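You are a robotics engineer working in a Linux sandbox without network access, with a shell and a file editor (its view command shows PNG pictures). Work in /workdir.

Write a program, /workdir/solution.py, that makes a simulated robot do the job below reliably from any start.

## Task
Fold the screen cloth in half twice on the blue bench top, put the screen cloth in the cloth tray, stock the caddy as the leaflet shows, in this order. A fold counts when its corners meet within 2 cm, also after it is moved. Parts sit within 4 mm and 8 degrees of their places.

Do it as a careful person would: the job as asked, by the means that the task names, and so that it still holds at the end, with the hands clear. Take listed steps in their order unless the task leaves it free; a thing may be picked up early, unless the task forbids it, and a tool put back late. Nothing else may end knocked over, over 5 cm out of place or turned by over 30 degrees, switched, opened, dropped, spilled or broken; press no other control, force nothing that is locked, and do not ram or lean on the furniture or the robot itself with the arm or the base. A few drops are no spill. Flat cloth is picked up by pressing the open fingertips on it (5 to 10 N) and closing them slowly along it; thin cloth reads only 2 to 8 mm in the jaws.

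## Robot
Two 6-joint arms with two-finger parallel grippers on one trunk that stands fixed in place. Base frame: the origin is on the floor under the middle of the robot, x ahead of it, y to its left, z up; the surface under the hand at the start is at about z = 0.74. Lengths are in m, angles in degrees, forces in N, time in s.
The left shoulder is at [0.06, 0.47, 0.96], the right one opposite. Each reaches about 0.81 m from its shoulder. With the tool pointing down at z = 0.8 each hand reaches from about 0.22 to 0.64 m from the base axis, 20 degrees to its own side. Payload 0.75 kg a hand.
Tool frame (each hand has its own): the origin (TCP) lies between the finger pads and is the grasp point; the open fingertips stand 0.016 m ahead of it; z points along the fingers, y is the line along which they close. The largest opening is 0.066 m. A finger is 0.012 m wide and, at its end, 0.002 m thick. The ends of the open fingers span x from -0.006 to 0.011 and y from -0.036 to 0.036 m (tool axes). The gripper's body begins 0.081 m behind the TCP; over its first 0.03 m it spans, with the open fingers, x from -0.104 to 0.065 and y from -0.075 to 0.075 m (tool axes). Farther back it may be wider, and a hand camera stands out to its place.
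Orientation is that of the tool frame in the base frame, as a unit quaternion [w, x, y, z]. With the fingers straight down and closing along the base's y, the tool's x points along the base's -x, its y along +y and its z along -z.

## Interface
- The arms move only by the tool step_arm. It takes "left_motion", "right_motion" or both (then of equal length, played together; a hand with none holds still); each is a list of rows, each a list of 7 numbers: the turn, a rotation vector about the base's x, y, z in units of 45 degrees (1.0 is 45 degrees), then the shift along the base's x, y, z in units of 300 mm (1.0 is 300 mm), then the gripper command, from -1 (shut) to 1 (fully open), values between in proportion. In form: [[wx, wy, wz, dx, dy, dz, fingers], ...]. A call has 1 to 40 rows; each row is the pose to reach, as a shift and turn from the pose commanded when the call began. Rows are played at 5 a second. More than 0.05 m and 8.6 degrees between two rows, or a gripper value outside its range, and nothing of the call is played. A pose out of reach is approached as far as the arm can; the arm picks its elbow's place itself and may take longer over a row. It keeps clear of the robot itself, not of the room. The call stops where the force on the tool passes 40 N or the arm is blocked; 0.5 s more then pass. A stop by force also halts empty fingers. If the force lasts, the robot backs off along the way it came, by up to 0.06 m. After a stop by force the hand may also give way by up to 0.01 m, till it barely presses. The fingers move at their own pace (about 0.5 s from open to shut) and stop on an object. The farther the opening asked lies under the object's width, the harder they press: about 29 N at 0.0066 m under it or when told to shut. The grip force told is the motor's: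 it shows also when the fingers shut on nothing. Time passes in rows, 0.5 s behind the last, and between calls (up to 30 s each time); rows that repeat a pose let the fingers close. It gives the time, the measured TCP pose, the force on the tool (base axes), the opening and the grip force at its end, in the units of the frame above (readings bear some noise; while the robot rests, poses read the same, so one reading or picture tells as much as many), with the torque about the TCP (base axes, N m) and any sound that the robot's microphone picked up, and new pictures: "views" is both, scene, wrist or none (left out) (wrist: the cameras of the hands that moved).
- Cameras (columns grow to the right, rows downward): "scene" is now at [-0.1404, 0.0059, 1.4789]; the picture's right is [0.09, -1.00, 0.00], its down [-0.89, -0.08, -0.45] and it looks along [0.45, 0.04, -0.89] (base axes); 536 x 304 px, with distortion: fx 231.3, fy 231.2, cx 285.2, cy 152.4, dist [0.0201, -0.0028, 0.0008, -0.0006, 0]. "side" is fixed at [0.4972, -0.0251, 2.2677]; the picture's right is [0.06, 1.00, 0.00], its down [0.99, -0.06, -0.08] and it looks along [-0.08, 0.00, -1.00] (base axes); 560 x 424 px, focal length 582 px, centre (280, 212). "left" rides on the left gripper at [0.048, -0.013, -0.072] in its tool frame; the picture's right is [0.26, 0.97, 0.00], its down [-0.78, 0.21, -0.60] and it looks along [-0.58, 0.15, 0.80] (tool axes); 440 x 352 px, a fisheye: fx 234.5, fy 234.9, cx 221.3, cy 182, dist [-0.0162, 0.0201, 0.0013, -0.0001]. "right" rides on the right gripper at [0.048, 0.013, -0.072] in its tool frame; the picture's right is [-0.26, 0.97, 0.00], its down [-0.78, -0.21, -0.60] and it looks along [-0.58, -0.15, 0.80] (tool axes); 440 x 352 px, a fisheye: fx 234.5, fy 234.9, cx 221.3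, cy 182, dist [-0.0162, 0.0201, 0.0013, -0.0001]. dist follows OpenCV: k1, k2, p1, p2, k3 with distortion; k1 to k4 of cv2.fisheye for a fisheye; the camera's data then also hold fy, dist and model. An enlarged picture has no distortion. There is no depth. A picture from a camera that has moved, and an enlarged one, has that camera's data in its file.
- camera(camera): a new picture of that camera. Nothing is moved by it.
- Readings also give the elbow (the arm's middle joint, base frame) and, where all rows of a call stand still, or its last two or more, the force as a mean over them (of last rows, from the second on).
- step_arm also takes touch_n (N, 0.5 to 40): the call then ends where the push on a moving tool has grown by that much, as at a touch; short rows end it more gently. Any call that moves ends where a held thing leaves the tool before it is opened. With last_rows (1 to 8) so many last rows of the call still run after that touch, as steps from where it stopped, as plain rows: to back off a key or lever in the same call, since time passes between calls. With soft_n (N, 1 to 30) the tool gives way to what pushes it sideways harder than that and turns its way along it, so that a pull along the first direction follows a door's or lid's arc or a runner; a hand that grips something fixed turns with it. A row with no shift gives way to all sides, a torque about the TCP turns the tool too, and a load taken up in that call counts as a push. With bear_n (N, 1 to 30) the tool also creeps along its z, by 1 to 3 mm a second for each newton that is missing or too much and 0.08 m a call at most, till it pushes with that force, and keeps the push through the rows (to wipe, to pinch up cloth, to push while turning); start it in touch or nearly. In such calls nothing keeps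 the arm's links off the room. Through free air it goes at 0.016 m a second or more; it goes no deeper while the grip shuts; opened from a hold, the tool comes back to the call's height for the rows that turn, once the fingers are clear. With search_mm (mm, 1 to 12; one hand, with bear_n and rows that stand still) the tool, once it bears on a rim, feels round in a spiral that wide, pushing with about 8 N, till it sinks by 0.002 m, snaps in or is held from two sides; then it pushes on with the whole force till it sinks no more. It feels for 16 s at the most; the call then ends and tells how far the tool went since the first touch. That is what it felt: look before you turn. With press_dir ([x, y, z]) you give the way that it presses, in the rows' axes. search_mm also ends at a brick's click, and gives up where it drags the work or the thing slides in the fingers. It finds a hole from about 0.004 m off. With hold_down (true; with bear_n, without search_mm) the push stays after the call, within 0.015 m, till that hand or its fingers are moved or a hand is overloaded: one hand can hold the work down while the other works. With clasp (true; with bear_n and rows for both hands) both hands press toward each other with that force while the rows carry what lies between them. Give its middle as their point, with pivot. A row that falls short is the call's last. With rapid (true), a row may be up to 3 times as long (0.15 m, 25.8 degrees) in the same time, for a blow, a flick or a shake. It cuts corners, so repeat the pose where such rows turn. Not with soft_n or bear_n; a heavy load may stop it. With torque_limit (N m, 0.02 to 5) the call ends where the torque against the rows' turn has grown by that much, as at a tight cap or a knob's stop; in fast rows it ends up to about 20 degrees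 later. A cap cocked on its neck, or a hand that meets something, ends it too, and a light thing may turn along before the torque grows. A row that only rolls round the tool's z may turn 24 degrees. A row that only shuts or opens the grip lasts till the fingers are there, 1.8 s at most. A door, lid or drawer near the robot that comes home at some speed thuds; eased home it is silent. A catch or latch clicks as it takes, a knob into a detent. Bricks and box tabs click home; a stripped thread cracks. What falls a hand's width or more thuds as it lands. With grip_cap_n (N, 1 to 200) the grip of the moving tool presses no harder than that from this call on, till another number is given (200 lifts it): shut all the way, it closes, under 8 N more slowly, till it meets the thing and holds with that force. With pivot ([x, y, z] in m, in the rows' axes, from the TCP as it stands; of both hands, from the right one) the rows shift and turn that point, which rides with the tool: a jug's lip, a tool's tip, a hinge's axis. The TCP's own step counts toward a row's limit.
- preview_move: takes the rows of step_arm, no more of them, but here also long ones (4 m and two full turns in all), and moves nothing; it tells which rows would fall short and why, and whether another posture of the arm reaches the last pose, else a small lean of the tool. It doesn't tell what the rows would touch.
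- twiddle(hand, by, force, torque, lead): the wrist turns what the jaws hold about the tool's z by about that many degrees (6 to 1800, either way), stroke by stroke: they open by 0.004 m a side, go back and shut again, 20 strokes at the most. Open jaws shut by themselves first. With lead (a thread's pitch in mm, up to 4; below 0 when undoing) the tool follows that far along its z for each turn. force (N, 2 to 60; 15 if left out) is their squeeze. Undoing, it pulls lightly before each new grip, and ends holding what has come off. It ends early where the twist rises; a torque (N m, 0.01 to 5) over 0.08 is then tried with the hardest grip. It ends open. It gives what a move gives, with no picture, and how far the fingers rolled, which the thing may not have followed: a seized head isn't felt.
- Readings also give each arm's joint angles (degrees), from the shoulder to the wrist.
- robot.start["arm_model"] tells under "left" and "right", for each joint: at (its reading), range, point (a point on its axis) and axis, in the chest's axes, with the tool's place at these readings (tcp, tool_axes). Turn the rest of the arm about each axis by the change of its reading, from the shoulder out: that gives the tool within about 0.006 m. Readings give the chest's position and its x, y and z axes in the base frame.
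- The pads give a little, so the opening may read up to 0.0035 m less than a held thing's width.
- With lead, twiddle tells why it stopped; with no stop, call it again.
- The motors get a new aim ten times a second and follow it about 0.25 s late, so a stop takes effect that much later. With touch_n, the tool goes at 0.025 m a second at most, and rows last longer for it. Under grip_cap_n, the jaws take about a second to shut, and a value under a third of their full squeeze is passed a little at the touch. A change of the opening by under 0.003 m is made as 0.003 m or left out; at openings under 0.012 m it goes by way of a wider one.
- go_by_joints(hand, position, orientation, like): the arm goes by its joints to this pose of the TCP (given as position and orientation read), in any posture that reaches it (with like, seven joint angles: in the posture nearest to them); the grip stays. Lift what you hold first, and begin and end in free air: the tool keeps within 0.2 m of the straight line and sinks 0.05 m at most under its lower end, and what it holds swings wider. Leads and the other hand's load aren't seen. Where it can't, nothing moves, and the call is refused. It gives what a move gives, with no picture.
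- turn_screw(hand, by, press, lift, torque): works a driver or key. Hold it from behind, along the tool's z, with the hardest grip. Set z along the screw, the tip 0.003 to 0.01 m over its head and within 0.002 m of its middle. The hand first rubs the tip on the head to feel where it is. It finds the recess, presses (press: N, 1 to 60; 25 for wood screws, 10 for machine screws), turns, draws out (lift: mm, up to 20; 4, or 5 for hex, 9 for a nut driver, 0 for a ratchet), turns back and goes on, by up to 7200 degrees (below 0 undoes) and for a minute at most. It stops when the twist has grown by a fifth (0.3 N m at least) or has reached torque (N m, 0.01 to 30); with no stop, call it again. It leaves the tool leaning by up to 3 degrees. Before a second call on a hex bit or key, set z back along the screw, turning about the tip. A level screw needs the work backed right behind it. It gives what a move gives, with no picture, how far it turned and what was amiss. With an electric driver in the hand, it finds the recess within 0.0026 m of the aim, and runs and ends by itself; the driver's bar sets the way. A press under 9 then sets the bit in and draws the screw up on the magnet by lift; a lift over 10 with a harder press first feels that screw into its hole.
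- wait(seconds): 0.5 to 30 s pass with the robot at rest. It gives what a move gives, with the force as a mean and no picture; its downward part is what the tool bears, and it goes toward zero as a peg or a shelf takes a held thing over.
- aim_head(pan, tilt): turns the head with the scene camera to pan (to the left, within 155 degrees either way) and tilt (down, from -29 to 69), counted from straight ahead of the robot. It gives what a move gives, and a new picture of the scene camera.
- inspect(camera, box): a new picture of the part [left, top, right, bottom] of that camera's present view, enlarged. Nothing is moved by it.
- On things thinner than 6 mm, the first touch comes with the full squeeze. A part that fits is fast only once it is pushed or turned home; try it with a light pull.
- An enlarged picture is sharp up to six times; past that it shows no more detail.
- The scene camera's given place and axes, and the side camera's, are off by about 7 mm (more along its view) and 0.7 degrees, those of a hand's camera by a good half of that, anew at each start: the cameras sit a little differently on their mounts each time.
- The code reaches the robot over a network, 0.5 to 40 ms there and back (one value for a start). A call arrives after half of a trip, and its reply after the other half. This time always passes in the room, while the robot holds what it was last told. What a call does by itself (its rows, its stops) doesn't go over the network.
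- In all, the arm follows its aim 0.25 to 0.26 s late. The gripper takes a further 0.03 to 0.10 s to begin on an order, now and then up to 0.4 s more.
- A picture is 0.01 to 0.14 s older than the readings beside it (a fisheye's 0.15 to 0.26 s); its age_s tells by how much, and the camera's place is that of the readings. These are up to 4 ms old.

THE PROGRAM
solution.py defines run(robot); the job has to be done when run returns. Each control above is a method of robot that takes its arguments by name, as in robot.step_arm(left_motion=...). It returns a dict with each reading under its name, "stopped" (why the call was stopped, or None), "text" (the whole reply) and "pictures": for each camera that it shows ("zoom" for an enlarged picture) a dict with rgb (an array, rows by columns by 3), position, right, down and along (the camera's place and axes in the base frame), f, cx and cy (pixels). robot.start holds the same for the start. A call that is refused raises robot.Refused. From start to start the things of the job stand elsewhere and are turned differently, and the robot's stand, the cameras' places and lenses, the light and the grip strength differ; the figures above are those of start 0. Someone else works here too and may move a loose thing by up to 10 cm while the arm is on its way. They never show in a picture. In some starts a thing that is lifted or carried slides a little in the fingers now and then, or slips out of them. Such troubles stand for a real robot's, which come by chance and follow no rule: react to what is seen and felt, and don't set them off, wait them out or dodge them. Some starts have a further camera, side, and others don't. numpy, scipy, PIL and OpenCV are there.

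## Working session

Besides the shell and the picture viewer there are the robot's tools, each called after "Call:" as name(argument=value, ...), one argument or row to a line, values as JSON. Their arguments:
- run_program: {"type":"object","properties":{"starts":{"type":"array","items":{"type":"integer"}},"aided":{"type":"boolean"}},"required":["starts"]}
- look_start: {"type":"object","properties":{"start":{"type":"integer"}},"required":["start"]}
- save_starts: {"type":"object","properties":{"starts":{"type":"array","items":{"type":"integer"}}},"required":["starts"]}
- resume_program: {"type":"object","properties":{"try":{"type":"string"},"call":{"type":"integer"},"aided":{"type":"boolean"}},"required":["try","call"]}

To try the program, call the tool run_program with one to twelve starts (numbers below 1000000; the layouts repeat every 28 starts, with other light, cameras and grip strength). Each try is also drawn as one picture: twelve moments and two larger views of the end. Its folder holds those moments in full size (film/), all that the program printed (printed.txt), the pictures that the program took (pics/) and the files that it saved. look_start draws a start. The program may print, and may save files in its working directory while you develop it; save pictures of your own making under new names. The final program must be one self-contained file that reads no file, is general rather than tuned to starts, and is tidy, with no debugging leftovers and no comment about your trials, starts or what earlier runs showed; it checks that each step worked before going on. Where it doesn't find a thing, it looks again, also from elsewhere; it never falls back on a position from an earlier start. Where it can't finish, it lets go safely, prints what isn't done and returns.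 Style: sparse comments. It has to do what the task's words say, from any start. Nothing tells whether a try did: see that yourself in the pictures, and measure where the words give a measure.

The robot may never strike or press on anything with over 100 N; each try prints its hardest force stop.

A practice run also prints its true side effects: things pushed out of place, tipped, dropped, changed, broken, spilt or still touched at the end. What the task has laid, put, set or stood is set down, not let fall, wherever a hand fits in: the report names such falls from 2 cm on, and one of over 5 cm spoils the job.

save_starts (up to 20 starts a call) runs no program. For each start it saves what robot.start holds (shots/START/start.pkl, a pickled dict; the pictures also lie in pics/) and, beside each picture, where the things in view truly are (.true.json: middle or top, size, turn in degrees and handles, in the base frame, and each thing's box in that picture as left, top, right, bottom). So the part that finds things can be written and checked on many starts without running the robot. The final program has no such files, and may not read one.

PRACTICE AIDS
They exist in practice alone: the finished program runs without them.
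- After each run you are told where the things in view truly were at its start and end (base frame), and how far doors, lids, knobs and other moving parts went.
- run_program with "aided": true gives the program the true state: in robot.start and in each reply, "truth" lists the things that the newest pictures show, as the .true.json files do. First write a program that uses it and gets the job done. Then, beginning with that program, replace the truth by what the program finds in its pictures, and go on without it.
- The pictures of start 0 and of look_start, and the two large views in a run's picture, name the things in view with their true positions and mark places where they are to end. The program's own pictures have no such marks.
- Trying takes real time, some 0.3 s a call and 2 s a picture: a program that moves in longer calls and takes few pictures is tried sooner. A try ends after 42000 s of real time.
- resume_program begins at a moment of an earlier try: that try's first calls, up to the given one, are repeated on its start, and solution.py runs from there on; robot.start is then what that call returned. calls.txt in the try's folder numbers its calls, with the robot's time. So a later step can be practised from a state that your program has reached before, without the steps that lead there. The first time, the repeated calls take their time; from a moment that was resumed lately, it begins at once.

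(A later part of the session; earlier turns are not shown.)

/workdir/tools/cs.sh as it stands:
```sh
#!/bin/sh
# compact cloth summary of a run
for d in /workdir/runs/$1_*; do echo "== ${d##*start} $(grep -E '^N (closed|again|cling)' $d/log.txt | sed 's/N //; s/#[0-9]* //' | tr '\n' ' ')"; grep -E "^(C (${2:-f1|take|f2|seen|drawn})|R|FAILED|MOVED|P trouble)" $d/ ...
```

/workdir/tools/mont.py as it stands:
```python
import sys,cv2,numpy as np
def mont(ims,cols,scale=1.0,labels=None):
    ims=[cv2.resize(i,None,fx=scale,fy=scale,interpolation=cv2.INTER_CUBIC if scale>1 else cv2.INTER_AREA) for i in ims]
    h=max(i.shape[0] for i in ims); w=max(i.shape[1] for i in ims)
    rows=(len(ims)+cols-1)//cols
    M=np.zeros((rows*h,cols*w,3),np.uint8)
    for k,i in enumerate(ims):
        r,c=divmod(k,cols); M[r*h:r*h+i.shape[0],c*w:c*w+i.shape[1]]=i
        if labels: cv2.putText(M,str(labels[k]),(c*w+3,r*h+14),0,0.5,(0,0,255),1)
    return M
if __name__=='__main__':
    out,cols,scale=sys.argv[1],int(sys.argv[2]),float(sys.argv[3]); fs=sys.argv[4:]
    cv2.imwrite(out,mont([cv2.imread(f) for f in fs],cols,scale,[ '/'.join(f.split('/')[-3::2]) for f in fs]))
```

Call:
run_program(
  starts=[388,390,391,392,393,394,395,396,397,398,399,400],
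  aided=true,
)

```text
start 388: the program ran to its end; ended at 459 s after 315 calls; force stops 0; side effects: none; picture: runs/185_start388/film.png
truly, at the start (base frame, m): screen cloth middle [0.418, 0.116, 0.741], its own corners [[0.252, 0.246, 0.741], [0.287, -0.049, 0.741], [0.583, -0.01, 0.742], [0.547, 0.277, 0.741]], 100% lying open; blue bench top top [0.585, 0.075, 0.74], turned -90.0 degrees; cloth tray inside top [0.435, 0.41, 0.744], turned -90.0 degrees; cleaning caddy middle [0.517, -0.223, 0.754], turned -94.0 degrees; solvent bottle middle [0.41, -0.301, 0.793], turned -176.0 degrees; screen spray middle [0.412, -0.143, 0.794], turned -85.0 degrees; finger cot tube middle [0.569, -0.433, 0.775], turned 115.0 degrees; air blower middle [0.313, -0.419, 0.794], turned 12.0 degrees; swab tube middle [0.369, -0.078, 0.783], turned -89.0 degrees; lens brush middle [0.303, -0.341, 0.78], turned 135.0 degrees; inspection torch middle [0.428, -0.394, 0.782], turned -139.0 degrees; sticker tub middle [0.309, -0.232, 0.769], turned 37.0 degrees; cloth tray middle [0.435, 0.41, 0.752], turned -90.0 degrees
truly, at the end (base frame, m): screen cloth middle [0.431, 0.434, 0.748], its own corners [[0.501, 0.363, 0.747], [0.5, 0.363, 0.755], [0.498, 0.367, 0.76], [0.498, 0.365, 0.745]], 25% lying open; blue bench top top [0.585, 0.075, 0.74], turned -90.0 degrees; cloth tray inside top [0.435, 0.41, 0.744], turned -90.0 degrees; cleaning caddy middle [0.517, -0.223, 0.754], turned -94.0 degrees; solvent bottle middle [0.554, -0.138, 0.798], turned -128.0 degrees; screen spray middle [0.55, -0.197, 0.799], turned -99.0 degrees; finger cot tube middle [0.546, -0.249, 0.78], turned 175.0 degrees; air blower middle [0.541, -0.31, 0.799],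 turned 18.0 degrees; swab tube middle [0.49, -0.133, 0.788], turned -103.0 degrees; lens brush middle [0.485, -0.192, 0.785], turned 171.0 degrees; inspection torch middle [0.482, -0.245, 0.787], turned -120.0 degrees; sticker tub middle [0.478, -0.306, 0.774], turned 12.0 degrees; cloth tray middle [0.435, 0.41, 0.752], turned -90.0 degrees; red lead middle [0.392, -0.865, 0.742]; red power plug middle [0.54, -0.83, 0.745], turned -90.0 degrees

start 390: the program ran to its end; ended at 427 s after 279 calls; force stops 0; side effects: none; picture: runs/185_start390/film.png
truly, at the start (base frame, m): screen cloth middle [0.482, 0.06, 0.741], its own corners [[0.323, 0.198, 0.741], [0.343, -0.098, 0.741], [0.64, -0.073, 0.742], [0.619, 0.214, 0.741]], 100% lying open; blue bench top top [0.635, 0.025, 0.74], turned -90.0 degrees; cloth tray inside top [0.485, 0.36, 0.744], turned -90.0 degrees; cleaning caddy middle [0.604, -0.38, 0.754], turned 75.0 degrees; solvent bottle middle [0.412, -0.305, 0.793], turned 83.0 degrees; screen spray middle [0.473, -0.381, 0.794], turned 127.0 degrees; finger cot tube middle [0.458, -0.194, 0.775], turned 31.0 degrees; air blower middle [0.422, -0.475, 0.794], turned -167.0 degrees; swab tube middle [0.301, -0.421, 0.783], turned -62.0 degrees; lens brush middle [0.645, -0.109, 0.78], turned 153.0 degrees; inspection torch middle [0.476, -0.254, 0.782], turned -149.0 degrees; sticker tub middle [0.372, -0.154, 0.769], turned 71.0 degrees; cloth tray middle [0.485, 0.36, 0.752], turned -90.0 degrees
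truly, at the end (base frame, m): screen cloth middle [0.478, 0.372, 0.748], its own corners [[0.56, 0.324, 0.747], [0.563, 0.313, 0.755], [0.565, 0.323, 0.757], [0.553, 0.323, 0.745]], 27% lying open; blue bench top top [0.635, 0.025, 0.74], turned -90.0 degrees; cloth tray inside top [0.485, 0.36, 0.744], turned -90.0 degrees; cleaning caddy middle [0.605, -0.38, 0.754], turned 74.0 degrees; solvent bottle middle [0.55, -0.457, 0.798], turned 99.0 degrees; screen spray middle [0.567, -0.399, 0.799], turned 123.0 degrees; finger cot tube middle [0.581, -0.348, 0.78], turned 20.0 degrees; air blower middle [0.598, -0.288, 0.799], turned -162.0 degrees; swab tube middle [0.614, -0.474, 0.788], turned -73.0 degrees; lens brush middle [0.63, -0.419, 0.785], turned -173.0 degrees; inspection torch middle [0.644, -0.365, 0.787], turned -167.0 degrees; sticker tub middle [0.661, -0.305, 0.774], turned 20.0 degrees; cloth tray middle [0.485, 0.36, 0.752], turned -90.0 degrees

start 391: the program ran to its end; ended at 247 s after 161 calls; force stops 0; side effects: none; picture: runs/185_start391/film.png
truly, at the start (base frame, m): screen cloth middle [0.394, 0.067, 0.741], its own corners [[0.219, 0.186, 0.741], [0.274, -0.107, 0.741], [0.567, -0.047, 0.742], [0.512, 0.236, 0.741]], 100% lying open; blue bench top top [0.535, 0.025, 0.74], turned -90.0 degrees; cloth tray inside top [0.385, 0.36, 0.744], turned -90.0 degrees; cleaning caddy middle [0.486, -0.272, 0.754], turned -84.0 degrees; solvent bottle middle [0.353, -0.366, 0.793], turned -72.0 degrees; screen spray middle [0.224, -0.494, 0.794], turned -83.0 degrees; finger cot tube middle [0.303, -0.444, 0.775], turned 75.0 degrees; air blower middle [0.4, -0.517, 0.794], turned 96.0 degrees; swab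 tube middle [0.355, -0.255, 0.783], turned -151.0 degrees; lens brush middle [0.351, -0.315, 0.78], turned 90.0 degrees; inspection torch middle [0.328, -0.171, 0.782], turned 86.0 degrees; sticker tub middle [0.22, -0.246, 0.769], turned -54.0 degrees; cloth tray middle [0.385, 0.36, 0.752], turned -90.0 degrees; leaflet middle [0.713, -0.184, 0.873], turned -84.0 degrees
truly, at the end (base frame, m): screen cloth middle [0.459, 0.076, 0.746], its own corners [[0.536, 0.149, 0.742], [0.546, 0.143, 0.75], [0.38, 0.084, 0.757], [0.535, 0.145, 0.741]], 25% lying open; blue bench top top [0.535, 0.025, 0.74], turned -90.0 degrees; cloth tray inside top [0.385, 0.36, 0.744], turned -90.0 degrees; cleaning caddy middle [0.486, -0.272, 0.754], turned -84.0 degrees; solvent bottle middle [0.353, -0.366, 0.793], turned -72.0 degrees; screen spray middle [0.224, -0.494, 0.794], turned -83.0 degrees; finger cot tube middle [0.303, -0.444, 0.775], turned 75.0 degrees; air blower middle [0.4, -0.517, 0.794], turned 96.0 degrees; swab tube middle [0.355, -0.255, 0.783], turned -151.0 degrees; lens brush middle [0.351, -0.315, 0.78], turned 90.0 degrees; inspection torch middle [0.328, -0.171, 0.782], turned 86.0 degrees; sticker tub middle [0.22, -0.246, 0.769], turned -54.0 degrees; cloth tray middle [0.385, 0.36, 0.752], turned -90.0 degrees; red lead middle [0.342, -0.915, 0.742]; red power plug middle [0.49, -0.88, 0.745], turned -90.0 degrees
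Stopped: the folded cloth's corner is not to be seen. Not done: putting it in the tray, stocking the screen spray, stocking the solvent bottle, stocking the air blower, stocking the finger cot tube, stocking the sticker tub, stocking the inspection torch, stocking the lens brush, stocking the swab tube.

start 392: the program ran to its end; ended at 594 s after 399 calls; force stops 0; side effects: none; picture: runs/185_start392/film.png
truly, at the start (base frame, m): screen cloth middle [0.464, 0.05, 0.741], its own corners [[0.311, 0.196, 0.741], [0.317, -0.102, 0.741], [0.616, -0.091, 0.742], [0.608, 0.198, 0.741]], 100% lying open; blue bench top top [0.585, 0.025, 0.74], turned -90.0 degrees; cloth tray inside top [0.435, 0.36, 0.744], turned -90.0 degrees; cleaning caddy middle [0.556, -0.33, 0.754], turned -74.0 degrees; solvent bottle middle [0.334, -0.441, 0.793], turned -14.0 degrees; screen spray middle [0.368, -0.203, 0.794], turned -9.0 degrees; finger cot tube middle [0.37, -0.274, 0.775], turned 73.0 degrees; air blower middle [0.42, -0.138, 0.794], turned -169.0 degrees; swab tube middle [0.403, -0.399, 0.783], turned 125.0 degrees; lens brush middle [0.353, -0.151, 0.78], turned 36.0 degrees; inspection torch middle [0.256, -0.43, 0.782], turned -157.0 degrees; sticker tub middle [0.292, -0.26, 0.769], turned 70.0 degrees
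truly, at the end (base frame, m): screen cloth middle [0.425, 0.37, 0.748], its own corners [[0.509, 0.322, 0.746], [0.508, 0.309, 0.756], [0.51, 0.325, 0.756], [0.504, 0.324, 0.745]], 26% lying open; blue bench top top [0.585, 0.025, 0.74], turned -90.0 degrees; cloth tray inside top [0.435, 0.36, 0.744], turned -90.0 degrees; cleaning caddy middle [0.556, -0.33, 0.754], turned -74.0 degrees; solvent bottle middle [0.561, -0.238, 0.798], turned 55.0 degrees; screen spray middle [0.578, -0.293, 0.799], turned -51.0 degrees; finger cot tube middle [0.593, -0.345, 0.78], turned 4.0 degrees; air blower middle [0.609, -0.405, 0.799], turned 156.0 degrees; swab tube middle [0.499, -0.255, 0.788], turned 140.0 degrees; lens brush middle [0.515, -0.313, 0.785], turned -63.0 degrees; inspection torch middle [0.531, -0.362, 0.787], turned -156.0 degrees; sticker tub middle [0.547, -0.422, 0.774], turned 36.0 degrees; cloth tray middle [0.435, 0.36, 0.752], turned -90.0 degrees; red lead middle [0.392, -0.915, 0.742]

start 393: the program ran to its end; ended at 427 s after 292 calls; force stops 0; side effects: none; picture: runs/185_start393/film.png
truly, at the start (base frame, m): screen cloth middle [0.454, 0.068, 0.741], its own corners [[0.282, 0.191, 0.741], [0.33, -0.103, 0.741], [0.624, -0.05, 0.742], [0.576, 0.234, 0.741]], 100% lying open; blue bench top top [0.585, 0.025, 0.74], turned -90.0 degrees; cloth tray inside top [0.435, 0.36, 0.744], turned -90.0 degrees; cleaning caddy middle [0.59, -0.249, 0.754], turned -90.0 degrees; solvent bottle middle [0.393, -0.485, 0.793], turned -72.0 degrees; screen spray middle [0.276, -0.143, 0.794], turned -8.0 degrees; finger cot tube middle [0.443, -0.18, 0.775], turned 6.0 degrees; air blower middle [0.414, -0.249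, 0.794], turned -133.0 degrees; swab tube middle [0.472, -0.348, 0.783], turned 159.0 degrees; lens brush middle [0.32, -0.318, 0.78], turned 58.0 degrees; inspection torch middle [0.305, -0.407, 0.782], turned 4.0 degrees; sticker tub middle [0.323, -0.252, 0.769], turned -159.0 degrees; cloth tray middle [0.435, 0.36, 0.752], turned -90.0 degrees; leaflet middle [0.777, -0.223, 0.873], turned -90.0 degrees
truly, at the end (base frame, m): screen cloth middle [0.432, 0.383, 0.748], its own corners [[0.508, 0.319, 0.747], [0.503, 0.32, 0.758], [0.5, 0.323, 0.761], [0.503, 0.32, 0.745]], 26% lying open; blue bench top top [0.585, 0.025, 0.74], turned -90.0 degrees; cloth tray inside top [0.435, 0.36, 0.744], turned -90.0 degrees; cleaning caddy middle [0.59, -0.249, 0.754], turned -90.0 degrees; solvent bottle middle [0.62, -0.162, 0.798], turned -40.0 degrees; screen spray middle [0.621, -0.22, 0.799], turned -40.0 degrees; finger cot tube middle [0.622, -0.275, 0.78], turned 38.0 degrees; air blower middle [0.621, -0.335, 0.799], turned -152.0 degrees; swab tube middle [0.557, -0.162, 0.788], turned 176.0 degrees; lens brush middle [0.557, -0.221, 0.785], turned 98.0 degrees; inspection torch middle [0.557, -0.274, 0.787], turned 11.0 degrees; sticker tub middle [0.557, -0.336, 0.774], turned 177.0 degrees; cloth tray middle [0.435, 0.36, 0.752], turned -90.0 degrees; red lead middle [0.392, -0.915, 0.742]

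start 394: the program ran to its end; ended at 435 s after 289 calls; force stops 0; side effects: none; picture: runs/185_start394/film.png
truly, at the start (base frame, m): screen cloth middle [0.481, -0.008, 0.741], its own corners [[0.313, 0.12, 0.741], [0.352, -0.175, 0.741], [0.647, -0.131, 0.742], [0.608, 0.155, 0.741]], 100% lying open; blue bench top top [0.585, -0.025, 0.74], turned -90.0 degrees; cloth tray inside top [0.435, 0.31, 0.744], turned -90.0 degrees; cleaning caddy middle [0.577, -0.279, 0.754], turned -90.0 degrees; solvent bottle middle [0.414, -0.362, 0.793], turned -158.0 degrees; screen spray middle [0.302, -0.279, 0.794], turned 130.0 degrees; finger cot tube middle [0.563, -0.492, 0.775], turned -1.0 degrees; air blower middle [0.291, -0.413, 0.794], turned 99.0 degrees; swab tube middle [0.467, -0.485, 0.783], turned -121.0 degrees; lens brush middle [0.429, -0.276, 0.78], turned -69.0 degrees; inspection torch middle [0.362, -0.579, 0.782], turned 43.0 degrees; sticker tub middle [0.374, -0.206, 0.769], turned -63.0 degrees; cloth tray middle [0.435, 0.31, 0.752], turned -90.0 degrees
truly, at the end (base frame, m): screen cloth middle [0.431, 0.322, 0.747], its own corners [[0.506, 0.255, 0.746], [0.503, 0.253, 0.751], [0.503, 0.262, 0.758], [0.502, 0.257, 0.745]], 26% lying open; blue bench top top [0.585, -0.025, 0.74], turned -90.0 degrees; cloth tray inside top [0.435, 0.31, 0.744], turned -90.0 degrees; cleaning caddy middle [0.577, -0.279, 0.754], turned -90.0 degrees; solvent bottle middle [0.608, -0.192, 0.798], turned -168.0 degrees; screen spray middle [0.607, -0.249, 0.799], turned 115.0 degrees; finger cot tube middle [0.608, -0.302, 0.78], turned 58.0 degrees; air blower middle [0.609, -0.363, 0.799], turned 95.0 degrees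; swab tube middle [0.542, -0.192, 0.788], turned -90.0 degrees; lens brush middle [0.543, -0.25, 0.785], turned -23.0 degrees; inspection torch middle [0.545, -0.304, 0.787], turned 81.0 degrees; sticker tub middle [0.545, -0.366, 0.774], turned -90.0 degrees; cloth tray middle [0.435, 0.31, 0.752], turned -90.0 degrees

start 395: the program ran to its end; ended at 488 s after 343 calls; force stops 0; side effects: none; picture: runs/185_start395/film.png
truly, at the start (base frame, m): screen cloth middle [0.457, 0.018, 0.741], its own corners [[0.303, 0.163, 0.741], [0.311, -0.135, 0.741], [0.61, -0.122, 0.742], [0.6, 0.167, 0.741]], 100% lying open; blue bench top top [0.585, -0.025, 0.74], turned -90.0 degrees; cloth tray inside top [0.435, 0.31, 0.744], turned -90.0 degrees; cleaning caddy middle [0.546, -0.325, 0.754], turned -91.0 degrees; solvent bottle middle [0.39, -0.497, 0.793], turned -140.0 degrees; screen spray middle [0.364, -0.224, 0.794], turned -172.0 degrees; finger cot tube middle [0.261, -0.328, 0.775], turned -76.0 degrees; air blower middle [0.297, -0.207, 0.794], turned 120.0 degrees; swab tube middle [0.43, -0.283, 0.783], turned -7.0 degrees; lens brush middle [0.446, -0.42, 0.78], turned -14.0 degrees; inspection torch middle [0.323, -0.293, 0.782], turned -31.0 degrees; sticker tub middle [0.348, -0.408, 0.769], turned 25.0 degrees; cloth tray middle [0.435, 0.31, 0.752], turned -90.0 degrees
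truly, at the end (base frame, m): screen cloth middle [0.436, 0.347, 0.748], its own corners [[0.512, 0.282, 0.747], [0.508, 0.279, 0.748], [0.51, 0.292, 0.758], [0.508, 0.285, 0.745]], 25% lying open; blue bench top top [0.585, -0.025, 0.74], turned -90.0 degrees; cloth tray inside top [0.435, 0.31, 0.744], turned -90.0 degrees; cleaning caddy middle [0.546, -0.325, 0.754], turned -91.0 degrees; solvent bottle middle [0.579, -0.239, 0.798], turned -74.0 degrees; screen spray middle [0.577, -0.296, 0.799], turned 168.0 degrees; finger cot tube middle [0.577, -0.351, 0.78], turned -57.0 degrees; air blower middle [0.575, -0.413, 0.799], turned 81.0 degrees; swab tube middle [0.515, -0.237, 0.788], turned -7.0 degrees; lens brush middle [0.512, -0.295, 0.785], turned 50.0 degrees; inspection torch middle [0.512, -0.348, 0.787], turned -49.0 degrees; sticker tub middle [0.51, -0.41, 0.774], turned 20.0 degrees; cloth tray middle [0.435, 0.31, 0.752], turned -90.0 degrees

start 396: the program ran to its end; ended at 512 s after 347 calls; force stops 0; side effects: none; picture: runs/185_start396/film.png
truly, at the start (base frame, m): screen cloth middle [0.408, 0.162, 0.741], its own corners [[0.249, 0.301, 0.741], [0.268, 0.004, 0.741], [0.566, 0.028, 0.742], [0.545, 0.316, 0.741]], 100% lying open; blue bench top top [0.535, 0.125, 0.74], turned -90.0 degrees; cloth tray inside top [0.385, 0.46, 0.744], turned -90.0 degrees; cleaning caddy middle [0.465, -0.237, 0.754], turned -92.0 degrees; solvent bottle middle [0.212, -0.112, 0.793], turned -21.0 degrees; screen spray middle [0.48, -0.032, 0.794], turned -90.0 degrees; finger cot tube middle [0.293, -0.414, 0.775], turned 147.0 degrees; air blower middle [0.338, -0.203, 0.794], turned -84.0 degrees; swab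 tube middle [0.289, -0.329, 0.783], turned 60.0 degrees; lens brush middle [0.314, -0.14, 0.78], turned -93.0 degrees; inspection torch middle [0.256, -0.038, 0.782], turned 156.0 degrees; sticker tub middle [0.225, -0.371, 0.769], turned -43.0 degrees; leaflet middle [0.702, -0.089, 0.873], turned -78.0 degrees
truly, at the end (base frame, m): screen cloth middle [0.385, 0.48, 0.749], its own corners [[0.474, 0.458, 0.745], [0.484, 0.438, 0.748], [0.486, 0.445, 0.749], [0.457, 0.442, 0.745]], 27% lying open; blue bench top top [0.535, 0.125, 0.74], turned -90.0 degrees; cloth tray inside top [0.385, 0.46, 0.744], turned -90.0 degrees; cleaning caddy middle [0.465, -0.237, 0.754], turned -92.0 degrees; solvent bottle middle [0.497, -0.15, 0.798], turned 99.0 degrees; screen spray middle [0.496, -0.21, 0.799], turned -105.0 degrees; finger cot tube middle [0.494, -0.264, 0.78], turned -162.0 degrees; air blower middle [0.494, -0.325, 0.799], turned -128.0 degrees; swab tube middle [0.434, -0.148, 0.788], turned 70.0 degrees; lens brush middle [0.431, -0.208, 0.785], turned -80.0 degrees; inspection torch middle [0.431, -0.262, 0.787], turned 121.0 degrees; sticker tub middle [0.429, -0.322, 0.774], turned -20.0 degrees; cloth tray middle [0.385, 0.46, 0.752], turned -90.0 degrees; red lead middle [0.342, -0.815, 0.742]; red power plug middle [0.49, -0.78, 0.745], turned -90.0 degrees; red usb plug middle [0.488, -0.85, 0.744], turned -90.0 degrees

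start 397: the program ran to its end; ended at 464 s after 290 calls; force stops 0; side effects: none; picture: runs/185_start397/film.png
truly, at the start (base frame, m): screen cloth middle [0.521, -0.015, 0.741], its own corners [[0.369, 0.131, 0.741], [0.374, -0.166, 0.741], [0.672, -0.156, 0.742], [0.665, 0.132, 0.741]], 100% lying open; blue bench top top [0.635, -0.025, 0.74], turned -90.0 degrees; cloth tray inside top [0.485, 0.31, 0.744], turned -90.0 degrees; cleaning caddy middle [0.605, -0.385, 0.754], turned -91.0 degrees; solvent bottle middle [0.486, -0.205, 0.793], turned -89.0 degrees; screen spray middle [0.385, -0.201, 0.794], turned -32.0 degrees; finger cot tube middle [0.404, -0.441, 0.775], turned -43.0 degrees; air blower middle [0.486, -0.332, 0.794], turned 82.0 degrees; swab tube middle [0.344, -0.476, 0.783], turned 170.0 degrees; lens brush middle [0.526, -0.542, 0.78], turned -161.0 degrees; inspection torch middle [0.494, -0.4, 0.782], turned 153.0 degrees; sticker tub middle [0.381, -0.376, 0.769], turned -63.0 degrees; cloth tray middle [0.485, 0.31, 0.752], turned -90.0 degrees
truly, at the end (base frame, m): screen cloth middle [0.48, 0.332, 0.748], its own corners [[0.554, 0.27, 0.746], [0.558, 0.27, 0.755], [0.558, 0.274, 0.759], [0.546, 0.27, 0.745]], 26% lying open; blue bench top top [0.635, -0.025, 0.74], turned -90.0 degrees; cloth tray inside top [0.485, 0.31, 0.744], turned -90.0 degrees; cleaning caddy middle [0.605, -0.385, 0.754], turned -91.0 degrees; solvent bottle middle [0.636, -0.299, 0.798], turned -136.0 degrees; screen spray middle [0.636, -0.356, 0.799], turned -61.0 degrees; finger cot tube middle [0.636, -0.41, 0.78], turned 9.0 degrees; air blower middle [0.636, -0.471, 0.799], turned 15.0 degrees; swab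 tube middle [0.573, -0.297, 0.788], turned -172.0 degrees; lens brush middle [0.571, -0.356, 0.785], turned -79.0 degrees; inspection torch middle [0.571, -0.41, 0.787], turned 150.0 degrees; sticker tub middle [0.571, -0.472, 0.774], turned -78.0 degrees; cloth tray middle [0.485, 0.31, 0.752], turned -90.0 degrees

start 398: the program ran to its end; ended at 467 s after 299 calls; force stops 0; side effects: none; picture: runs/185_start398/film.png
truly, at the start (base frame, m): screen cloth middle [0.444, 0.119, 0.741], its own corners [[0.29, 0.263, 0.741], [0.299, -0.034, 0.741], [0.597, -0.02, 0.742], [0.587, 0.268, 0.741]], 100% lying open; blue bench top top [0.585, 0.075, 0.74], turned -90.0 degrees; cloth tray inside top [0.435, 0.41, 0.744], turned -90.0 degrees; cleaning caddy middle [0.524, -0.254, 0.754], turned -99.0 degrees; solvent bottle middle [0.371, -0.22, 0.793], turned -8.0 degrees; screen spray middle [0.424, -0.088, 0.794], turned -69.0 degrees; finger cot tube middle [0.331, -0.1, 0.775], turned 79.0 degrees; air blower middle [0.31, -0.399, 0.794], turned 13.0 degrees; swab tube middle [0.398, -0.156, 0.783], turned -130.0 degrees; lens brush middle [0.26, -0.294, 0.78], turned 160.0 degrees; inspection torch middle [0.283, -0.069, 0.782], turned -93.0 degrees; sticker tub middle [0.288, -0.167, 0.769], turned 164.0 degrees; cloth tray middle [0.435, 0.41, 0.752], turned -90.0 degrees
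truly, at the end (base frame, m): screen cloth middle [0.429, 0.429, 0.748], its own corners [[0.512, 0.372, 0.747], [0.508, 0.368, 0.753], [0.505, 0.373, 0.76], [0.505, 0.374, 0.745]], 26% lying open; blue bench top top [0.585, 0.075, 0.74], turned -90.0 degrees; cloth tray inside top [0.435, 0.41, 0.744], turned -90.0 degrees; cleaning caddy middle [0.524, -0.254, 0.754], turned -99.0 degrees; solvent bottle middle [0.568, -0.171, 0.798], turned 14.0 degrees; screen spray middle [0.557, -0.23, 0.799], turned -90.0 degrees; finger cot tube middle [0.551, -0.283, 0.78], turned 147.0 degrees; air blower middle [0.541, -0.344, 0.799], turned 12.0 degrees; swab tube middle [0.504, -0.161, 0.788], turned -138.0 degrees; lens brush middle [0.495, -0.219, 0.785], turned 180.0 degrees; inspection torch middle [0.486, -0.274, 0.787], turned -129.0 degrees; sticker tub middle [0.476, -0.334, 0.774], turned 130.0 degrees; cloth tray middle [0.435, 0.41, 0.752], turned -90.0 degrees; red lead middle [0.392, -0.865, 0.742]; red power plug middle [0.54, -0.83, 0.745], turned -90.0 degrees

start 399: the program ran to its end; ended at 495 s after 341 calls; force stops 0; side effects: none; picture: runs/185_start399/film.png
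truly, at the start (base frame, m): screen cloth middle [0.418, 0.014, 0.741], its own corners [[0.25, 0.142, 0.741], [0.289, -0.153, 0.741], [0.584, -0.109, 0.742], [0.545, 0.177, 0.741]], 100% lying open; blue bench top top [0.535, -0.025, 0.74], turned -90.0 degrees; cloth tray inside top [0.385, 0.31, 0.744], turned -90.0 degrees; cleaning caddy middle [0.491, -0.402, 0.754], turned -100.0 degrees; solvent bottle middle [0.251, -0.336, 0.793], turned -157.0 degrees; screen spray middle [0.341, -0.402, 0.794], turned 72.0 degrees; finger cot tube middle [0.331, -0.223, 0.775], turned -139.0 degrees; air blower middle [0.351, -0.326, 0.794], turned -103.0 degrees; swab tube middle [0.206, -0.4, 0.783], turned 161.0 degrees; lens brush middle [0.498, -0.223, 0.78], turned -71.0 degrees; inspection torch middle [0.243, -0.488, 0.782], turned -122.0 degrees; sticker tub middle [0.27, -0.187, 0.769], turned 3.0 degrees; cloth tray middle [0.385, 0.31, 0.752], turned -90.0 degrees
truly, at the end (base frame, m): screen cloth middle [0.375, 0.314, 0.748], its own corners [[0.449, 0.261, 0.747], [0.475, 0.268, 0.751], [0.474, 0.272, 0.753], [0.441, 0.262, 0.745]], 29% lying open; blue bench top top [0.535, -0.025, 0.74], turned -90.0 degrees; cloth tray inside top [0.385, 0.31, 0.744], turned -90.0 degrees; cleaning caddy middle [0.491, -0.402, 0.754], turned -100.0 degrees; solvent bottle middle [0.536, -0.32, 0.798], turned -144.0 degrees; screen spray middle [0.526, -0.378, 0.799], turned 69.0 degrees; finger cot tube middle [0.518, -0.431, 0.78], turned -136.0 degrees; air blower middle [0.506, -0.492, 0.799], turned -132.0 degrees; swab tube middle [0.473, -0.309, 0.788], turned -173.0 degrees; lens brush middle [0.462, -0.368, 0.785], turned -36.0 degrees; inspection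 torch middle [0.454, -0.42, 0.787], turned -109.0 degrees; sticker tub middle [0.444, -0.481, 0.774], turned -52.0 degrees; cloth tray middle [0.385, 0.31, 0.752], turned -90.0 degrees

start 400: the program ran to its end; ended at 541 s after 372 calls; force stops 0; side effects: none; picture: runs/185_start400/film.png
truly, at the start (base frame, m): screen cloth middle [0.482, 0.098, 0.741], its own corners [[0.336, 0.251, 0.741], [0.329, -0.047, 0.741], [0.627, -0.049, 0.742], [0.632, 0.239, 0.741]], 99% lying open; blue bench top top [0.585, 0.075, 0.74], turned -90.0 degrees; cloth tray inside top [0.435, 0.41, 0.744], turned -90.0 degrees; cleaning caddy middle [0.576, -0.251, 0.754], turned -91.0 degrees; solvent bottle middle [0.423, -0.086, 0.793], turned 175.0 degrees; screen spray middle [0.421, -0.44, 0.794], turned -120.0 degrees; finger cot tube middle [0.366, -0.113, 0.775], turned -19.0 degrees; air blower middle [0.34, -0.398, 0.794], turned -88.0 degrees; swab tube middle [0.439, -0.245, 0.783], turned -105.0 degrees; lens brush middle [0.369, -0.183, 0.78], turned 39.0 degrees; inspection torch middle [0.273, -0.37, 0.782], turned 85.0 degrees; sticker tub middle [0.299, -0.183, 0.769], turned -180.0 degrees; cloth tray middle [0.435, 0.41, 0.752], turned -90.0 degrees; leaflet middle [0.784, -0.128, 0.873], turned -96.0 degrees
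truly, at the end (base frame, m): screen cloth middle [0.428, 0.421, 0.748], its own corners [[0.507, 0.369, 0.746], [0.513, 0.363, 0.75], [0.515, 0.371, 0.75], [0.499, 0.37, 0.745]], 26% lying open; blue bench top top [0.585, 0.075, 0.74], turned -90.0 degrees; cloth tray inside top [0.435, 0.41, 0.744], turned -90.0 degrees; cleaning caddy middle [0.576, -0.251, 0.754], turned -91.0 degrees; solvent bottle middle [0.607, -0.165, 0.798], turned 147.0 degrees; screen spray middle [0.607, -0.223, 0.799], turned -100.0 degrees; finger cot tube middle [0.606, -0.276, 0.78], turned -9.0 degrees; air blower middle [0.629, -0.34, 0.797], turned -80.0 degrees; swab tube middle [0.542, -0.164, 0.788], turned -103.0 degrees; lens brush middle [0.541, -0.223, 0.785], turned 62.0 degrees; inspection torch middle [0.542, -0.276, 0.787], turned 81.0 degrees; sticker tub middle [0.542, -0.337, 0.774], turned 143.0 degrees; cloth tray middle [0.435, 0.41, 0.752], turned -90.0 degrees; red lead middle [0.392, -0.865, 0.742]; red power plug middle [0.54, -0.83, 0.745], turned -90.0 degrees
```

```bash
cd /workdir && tools/cs.sh 185 'f1|take|f2|seen|drawn' 100 | sed 's/ #[0-9]*//'
```

```text
== 388 closed 7.0 cling [0. 0.] 
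f1 (2 6 1) (1 3 2) (147 61) (-151 67) [-150.4 70.2] [151.5 67.5] [nan 6.1]
f1 (1 6 1) (-3 0 12) (145 61) (-124 64) 13.0
take (1 6 1) (-1 1 15) (120 66) (-135 66) 6.9 34.0
f2 (1 6 1) (4 4 16) (-1 1 20) max 20 c3 (120 66 0) 
seen (1 6 2) (7 5 10) (5 2 14) max 15 c3 (120 66 0) [127.6 72.9] [-2.5 -5.8] 3.3 2.8
seen (2 3 2) (2 2 10) (-2 0 15) max 15 c3 (67 62 4) [70.3 68 ] [-6.3 -5.5] 2.0 5.5
R cloth max 15 xy 5 off (-4 24 4) | parts ok ok ok ok ok ok ok ok
== 390 closed 4.7 cling [0. 0.] 
f1 (3 8 1) (2 2 2) (149 56) (-148 67) [-148 70.1] [154.5 64.9] [nan 6]
f1 (1 8 1) (-3 0 8) (148 56) (-122 64) 13.1
take (-6 12 0) (0 0 7) (82 74) (-169 65) 4.4 69.7
f2 (-4 9 2) (2 6 16) (2 4 19) max 20 c3 (81 77 0) 
seen (-4 9 2) (8 9 11) (6 7 14) max 17 c3 (81 77 0) [93.4 86.3] [-6.3 -3.3] 10.5 1.1
seen (-1 7 2) (10 10 10) (-0 12 12) max 17 c3 (58 70 4) [74.8 80 ] [-14.3 -2 ] 6.3 9.9
R cloth max 17 xy 14 off (-7 12 4) | parts ok ok ok ok ok ok ok ok
== 391 closed 7.7 again 8.4 again 9.0 cling [0. 0.] 
f1 (3 3 2) (2 3 1) (149 60) (-148 67) [-148.1 69.6] [153.3 64.6] [nan 8.6]
f1 (2 4 1) (-3 1 15) (147 60) (-124 62) 13.0
take (1 5 1) (33 13 72) (123 62) (-171 54) 8.7 32.4
f2 (1 5 1) (4 -1 16) (-154 -68 9) max 172 c3 (123 62 0) 
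seen (1 4 1) (11 -2 9) (-153 -69 9) max 178 c3 (122 63 0) [132 69.5] [-0.5 -7 ] 4.8 4.9
FAILED the folded cloths corner is not to be seen
R cloth max 176 xy 176 off (74 -284 2) | parts true [-289.8 -254 ] z-29 t0 true [-154.6 -185 ] z-29 
== 392 closed 5.0 cling [1.  0.2] cling [1.  0.2] cling [1. 0.] 
f1 (3 7 1) (3 6 2) (144 66) (-155 62) [-154.2 70.4] [148.8 74.3] [nan -2]
f1 (-3 12 1) (-2 6 2) (143 66) (-126 61) 12.3
take (-3 12 1) (-0 6 4) (122 72) (-131 64) 5.0 26.9
f2 (1 6 2) (13 3 16) (14 -14 23) max 32 c3 (120 75 0) 
seen (1 6 2) (16 4 12) (15 -12 21) max 30 c3 (120 75 0) [138.3 82.9] [-6.2 -18.8] 14.0 16.1
drawn (2 6 2) (20 4 10) (-7 9 6) max 27 c3 (117 76 0) [137.3 83.7] [-23.8 -0.3]
seen (2 6 2) (21 4 10) (-6 9 5) max 27 c3 (117 76 0) [137.8 83.9] [-23.8 0 ] 14.0 14.3
drawn (1 6 2) (18 5 11) (-3 2 16) max 22 c3 (114 78 0) [132.3 85.2] [-15.3 -10 ]
seen (1 6 1) (18 5 10) (-3 5 13) max 21 c3 (114 78 0) [132.3 85.4] [-20 -2.8] 14.0 10.2
seen (2 5 1) (15 4 11) (-1 6 11) max 19 c3 (57 69 4) [76.3 76.5] [-16.3 -2.8] 8.4 10.4
R cloth max 19 xy 16 off (-10 10 4) | parts ok ok ok ok ok ok ok ok
== 393 closed 3.0 cling [0. 0.] 
f1 (4 5 1) (3 3 2) (144 65) (-153 67) [-152.7 71 ] [149.6 71.7] [nan 0.8]
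f1 (3 6 1) (-1 4 9) (142 66) (-126 63) 11.5
take (2 6 1) (1 4 7) (126 69) (-130 60) 3.0 26.9
f2 (2 6 1) (-2 -3 18) (-8 -7 21) max 26 c3 (125 69 0) 
seen (2 6 1) (6 -2 12) (2 -6 15) max 18 c3 (125 69 0) [131.4 75.8] [-4.3 -13.3] 2.5 10.6
seen (1 5 2) (0 0 13) (-3 -3 16) max 17 c3 (62 68 4) [64.3 75.8] [-6.5 -10.3] 1.5 9.1
R cloth max 17 xy 9 off (-3 23 4) | parts ok ok ok ok ok ok ok ok
== 394 closed 10.6 again 9.1 again 8.6 cling [0. 0.] 
f1 (3 5 1) (2 2 2) (152 56) (-146 66) [-146.5 69.6] [156.3 63.3] [nan 8.8]
f1 (3 6 1) (-2 1 15) (151 56) (-123 63) 12.8
take (-0 6 1) (-1 -0 21) (129 65) (-128 64) 8.6 26.9
f2 (-0 7 1) (4 3 8) (-3 -2 19) max 20 c3 (127 66 0) 
seen (-1 7 1) (4 3 6) (2 -1 13) max 15 c3 (127 66 0) [129.5 74.6] [-2 -9.5] 0.0 6.8
seen (2 4 1) (4 1 6) (-5 1 13) max 14 c3 (76 67 4) [79.3 72.8] [-9 -5.3] 0.0 9.3
R cloth max 14 xy 9 off (-4 12 3) | parts ok ok ok ok ok ok ok ok
== 395 closed 2.9 cling [0. 0.] 
f1 (4 7 1) (4 5 2) (150 60) (-148 63) [-148.2 69.9] [154.8 68.5] [nan 3.2]
f1 (3 7 1) (-3 3 28) (150 60) (-123 61) 12.8
take (1 8 1) (1 2 30) (128 66) (-127 63) 2.9 26.9
f2 (2 8 2) (10 3 3) (-2 -1 18) max 19 c3 (127 65 0) 
seen (1 8 2) (10 3 3) (3 -1 14) max 15 c3 (127 65 0) [135.7 74.7] [-5.5 -11 ] 5.0 8.2
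seen (3 4 2) (7 -1 3) (-5 -2 14) max 16 c3 (74 67 4) [82 74.5] [-12 -8] 3.0 11.1
drawn (3 4 2) (6 0 3) (-14 1 25) max 30 c3 (65 69 4) [73.3 76.8] [2.5 -4 ]
seen (3 3 2) (6 -1 3) (-14 -0 25) max 30 c3 (65 70 4) [72.5 77 ] [-23 -6.8] 3.0 21.2
drawn (3 4 2) (6 0 3) (-8 2 14) max 18 c3 (46 74 4) [55 80.5] [-13.8 -4.3]
seen (3 4 2) (6 0 3) (-7 2 13) max 17 c3 (46 74 4) [53.5 80.8] [-11.5 -4.8] 3.0 9.6
R cloth max 17 xy 13 off (1 37 4) | parts ok ok ok ok ok ok ok ok
== 396 closed 4.2 cling [0. 0.] 
f1 (3 5 1) (1 3 2) (148 60) (-150 65) [-150.6 68.3] [153.1 65.3] [nan 8.8]
f1 (2 4 1) (-3 0 10) (146 61) (-124 63) 12.5
take (-12 24 0) (-1 1 8) (101 73) (-152 63) 4.2 50.1
f2 (-11 19 0) (4 17 15) (-1 17 18) max 25 c3 (100 74 0) 
seen (-11 19 0) (10 20 10) (4 20 13) max 24 c3 (100 74 0) [113.4 93.4] [-10.3 -1.3] 14.0 1.8
seen (-17 19 0) (3 25 9) (-8 28 11) max 31 c3 (53 69 4) [73 95] [-24.8 -1.3] 8.4 19.0
drawn (-15 17 0) (5 28 3) (-3 29 6) max 30 c3 (38 72 4) [54.8 100 ] [-13.8 -1.8]
seen (-16 17 0) (4 27 3) (-3 29 4) max 29 c3 (39 72 4) [53.5 101.8] [-12 -1.8] 8.4 6.2
R cloth max 29 xy 29 off (0 20 5) | parts ok ok ok ok ok ok ok ok
== 397 closed 6.7 cling [0.3 0. ] 
f1 (3 11 1) (1 3 2) (157 48) (-140 66) [-141.1 69.7] [160.7 61.2] [nan 8.5]
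f1 (1 11 1) (-3 2 9) (157 49) (-115 62) 12.6
take (-1 11 1) (0 2 7) (99 62) (-159 65) 6.7 64.0
f2 (0 11 1) (6 10 15) (0 5 20) max 21 c3 (98 62 0) 
seen (0 11 1) (10 10 11) (5 8 15) max 18 c3 (98 62 0) [106.1 73.8] [-4.3 -5 ] 5.8 2.0
seen (0 8 1) (0 12 10) (-4 12 14) max 19 c3 (62 62 4) [64.3 74.3] [-7 -2] 3.5 4.7
R cloth max 19 xy 13 off (-5 22 4) | parts ok ok ok ok ok ok ok ok
== 398 closed 10.6 again 6.9 cling [0. 0.] 
f1 (4 9 1) (3 6 2) (151 54) (-147 64) [-147.2 69.8] [155.6 63.4] [nan 7.9]
f1 (3 9 1) (-3 4 16) (151 54) (-123 59) 12.2
take (-0 9 1) (-2 4 20) (65 68) (-191 63) 6.7 89.7
f2 (-0 9 1) (13 3 13) (4 -3 20) max 23 c3 (64 70 0) 
seen (-0 9 1) (14 2 10) (7 -2 16) max 20 c3 (64 70 0) [77.9 79.7] [-7.3 -12 ] 9.3 9.0
seen (2 7 2) (6 3 8) (1 -0 15) max 15 c3 (58 71 4) [62.3 78.5] [-5.5 -9.3] 5.6 6.5
R cloth max 15 xy 7 off (-6 19 4) | parts ok ok ok ok ok ok ok ok
== 399 closed 4.7 cling [1. 0.] cling [1.  0.8] cling [1.  0.7] 
f1 (4 8 1) (1 5 2) (149 53) (-147 63) [-147.6 67.1] [153 62.2] [nan 9]
f1 (4 7 1) (-2 5 6) (148 53) (-121 60) 11.5
take (3 8 1) (-0 4 5) (129 55) (-125 62) 4.7 26.9
f2 (3 8 2) (22 -2 11) (23 -9 14) max 29 c3 (127 56 0) 
seen (3 8 2) (24 -1 6) (24 -8 10) max 28 c3 (127 56 0) [152.7 64.7] [-1.2 -15.8] 14.0 15.4
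drawn (4 6 2) (8 28 8) (4 21 23) max 32 c3 (126 59 0) [136.2 84.7] [-6 -8.5]
seen (4 6 2) (8 29 7) (8 23 13) max 31 c3 (126 59 0) [137.2 86.7] [-2 -5.5] 14.0 8.2
seen (1 8 2) (-6 34 6) (-10 33 8) max 35 c3 (68 56 4) [70.8 89.5] [-9.5 -2 ] 8.4 3.8
R cloth max 35 xy 35 off (-10 4 4) | parts ok ok ok ok ok ok ok ok
== 400 closed 3.8 cling [0.3 0. ] 
f1 (4 9 0) (3 9 0) (141 65) (-157 58) [-155.9 68.4] [147.7 74.6] [nan -4]
f1 (3 9 0) (-2 9 4) (140 66) (-131 57) 12.8
take (0 10 0) (0 9 4) (122 70) (-135 57) 3.8 26.9
f2 (1 10 1) (8 5 19) (7 -4 18) max 23 c3 (122 70 0) 
seen (1 10 1) (13 8 13) (11 -2 13) max 20 c3 (122 70 0) [134 81.2] [-2.2 -14 ] 8.8 11.7
drawn (0 10 0) (14 11 1) (4 11 10) max 18 c3 (116 70 0) [128.7 84 ] [-8.5 -2.3]
seen (0 10 0) (14 12 1) (5 12 8) max 19 c3 (116 70 0) [128.5 84.5] [-7.5 -2 ] 8.8 1.7
seen (-0 9 1) (8 11 5) (-9 16 9) max 20 c3 (74 63 4) [85 76.8] [-16.8 1.3] 5.3 13.7
drawn (-0 8 1) (7 13 5) (-2 15 8) max 17 c3 (61 65 4) [74.3 80.3] [-9 -2.5]
seen (1 8 1) (7 14 5) (-1 16 5) max 17 c3 (61 64 4) [74 81.3] [-7.5 -2.8] 5.3 3.8
R cloth max 17 xy 16 off (-7 11 4) | parts ok ok true [23.5 -1.8] z-28 t47 ok ok ok ok ok
```

```bash
cd /workdir && sed -n '/--- .*air blower/,/--- .*sticker/p' runs/185_start400/log.txt | cut -c1-170; grep -E 'trouble|MOVED|STOP' runs/185_*/log.txt | cut -c1-200
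```

```text
N --- #270 air blower [15.1  0. ] 12.0 6.2
P stand #272 [-1.   2.2  0. ] 0.58 0.65 
N others #272 0.77/3 0.32/99 0.61/3 0.48/11 0.45/69 0.35/83
P down #274 [-0.3 -1.3  2.1] 0.68 
N gap #276 35.8 18.3
P held #278 [-4.4 -2.1  8.3] [-2.3  0.8] 28 32 36 31 40 42 28 48 14 true [ 2.5 -3.8] z90 t0
N rings #278 [47.9 29.2 56.2 58.3 54.2 66.7 79.2 62.5]
N rings #280 [16.7  2.1 25.  20.8 45.8 43.8 77.1  0. ]
P slid #280 [-0.   0.4 -0.2] true [-2.5  2.2] z12 t3
P over #280 [-2.9  1.1  6.3] true [-2.5  2.2] z12 t3
N rings #282 [22.9  6.2 39.6 25.  43.8 31.2 81.2  0. ]
P slid #282 [-0.8  0.6 -0.9] true [0.5 0.2] z13 t2
P over #282 [ 0.8 -0.2  6.4] true [0.5 0.2] z13 t2
P in #283 [-1.2  0.4 -2.8] [-16.6, -5.1, 0.5] 
P slid #284 [-1.4 -0.8 -1.3] true [-1.5  0.2] z-2 t2
P seat #285 [2.4 1.2 9.5] [2.7, -0.2, 10.6] 
N rings #288 [33.3 27.1 20.8 35.4 54.2 70.8 70.8 58.3]
P left #288 0.37 true [23.5 -1.8] z-28 t44
N --- #288 finger cot tube [50.5  5. ] 11.9 11.7
P stand #290 [-0.6  0.4  0. ] 0.62 0.84 
N others #290 0.86/1 0.35/32 0.34/145 0.88/3 0.86/1
P down #292 [ 0.6 -0.2 -0.5] 0.78 
N gap #293 28.2 18.9
P held #295 [-1.8 -0.7 -2.4] [-1.8  0.7] 39 34 27 16 23 9 23 25 12 true [3.4 1.9] z93 t2
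N rings #295 [20.8  2.1 20.8 39.6  0.  91.7 72.9 54.2]
N rings #297 [ 0.   0.  18.8 41.7  0.  56.2 79.2  0. ]
P slid #297 [-0.  -0.  -0.2] true [ 0.4 -1.1] z5 t1
P over #297 [ 0.7 -1.1  6.8] true [ 0.4 -1.1] z5 t1
N rings #299 [ 0.   0.  18.8 43.8  0.  52.1 87.5  0. ]
P slid #299 [-0.3 -0.7 -0.3] true [-0.6  0.9] z6 t2
P over #299 [-1.1  0.2  6.7] true [-0.6  0.9] z6 t2
N rings #301 [ 0.   0.  22.9 39.6  0.  56.2 79.2  0. ]
P slid #301 [-0.5 -0.4 -0.6] true [-0.6 -0.1] z5 t1
P over #301 [-0.6 -0.9  6.1] true [-0.6 -0.1] z5 t1
P in #302 [-0.5 -0.2 -1.8] [4.3, 1.4, 3.8] 
P slid #303 [-0.6 -0.3 -0.4] true [-0.6 -0.1] z-9 t1
P seat #304 [-0.7  0.7 -1. ] [-0.3, -1.2, 5.9] 
N rings #307 [43.8  0.  20.8 35.4  0.  89.6 79.2 37.5]
P left #307 0.45 true [-0.6  0.9] z-24 t0
N --- #307 sticker tub [51.6  0. ] 12.0 10.2
runs/185_start388/log.txt:STOP call 44 stopped in row 1 (left hand): the held thing left the tool; the commanded pose is now the measured one
runs/185_start392/log.txt:STOP call 61 stopped in row 1 (left hand): the held thing left the tool; the commanded pose is now the measured one
runs/185_start393/log.txt:STOP call 47 stopped in row 5 (left hand): the held thing left the tool; the commanded pose is now the measured one
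```

```bash
cd /workdir && ls runs/185_start400/s_2[78]*; sed -n '272,290p' runs/185_start400/calls.txt | cut -c1-260; python3 tools/mont.py v/a.png 3 1 runs/185_start400/s_274r.png runs/185_start400/s_278r.png runs/185_start400/s_280r.png runs/185_start400/s_282r.png runs/185_start400/s_284r.png runs/185_start400/s_288r.png; ls v/a.png
```

```text
runs/185_start400/s_270r.png
runs/185_start400/s_272r.png
runs/185_start400/s_274r.png
runs/185_start400/s_278r.png
runs/185_start400/s_280r.png
runs/185_start400/s_282r.png
runs/185_start400/s_284r.png
runs/185_start400/s_288r.png
272 396.3 s camera
273 399.4 s step_arm
274 399.4 s camera
275 400.5 s step_arm
276 402.7 s step_arm
277 407.1 s step_arm
278 407.2 s camera
279 409.9 s step_arm
280 409.9 s camera
281 411.0 s step_arm
282 411.0 s camera
283 412.7 s step_arm
284 412.7 s camera
285 414.1 s step_arm
286 415.5 s step_arm
287 418.0 s step_arm
288 418.0 s camera
289 422.3 s step_arm
290 422.4 s camera
v/a.png
```

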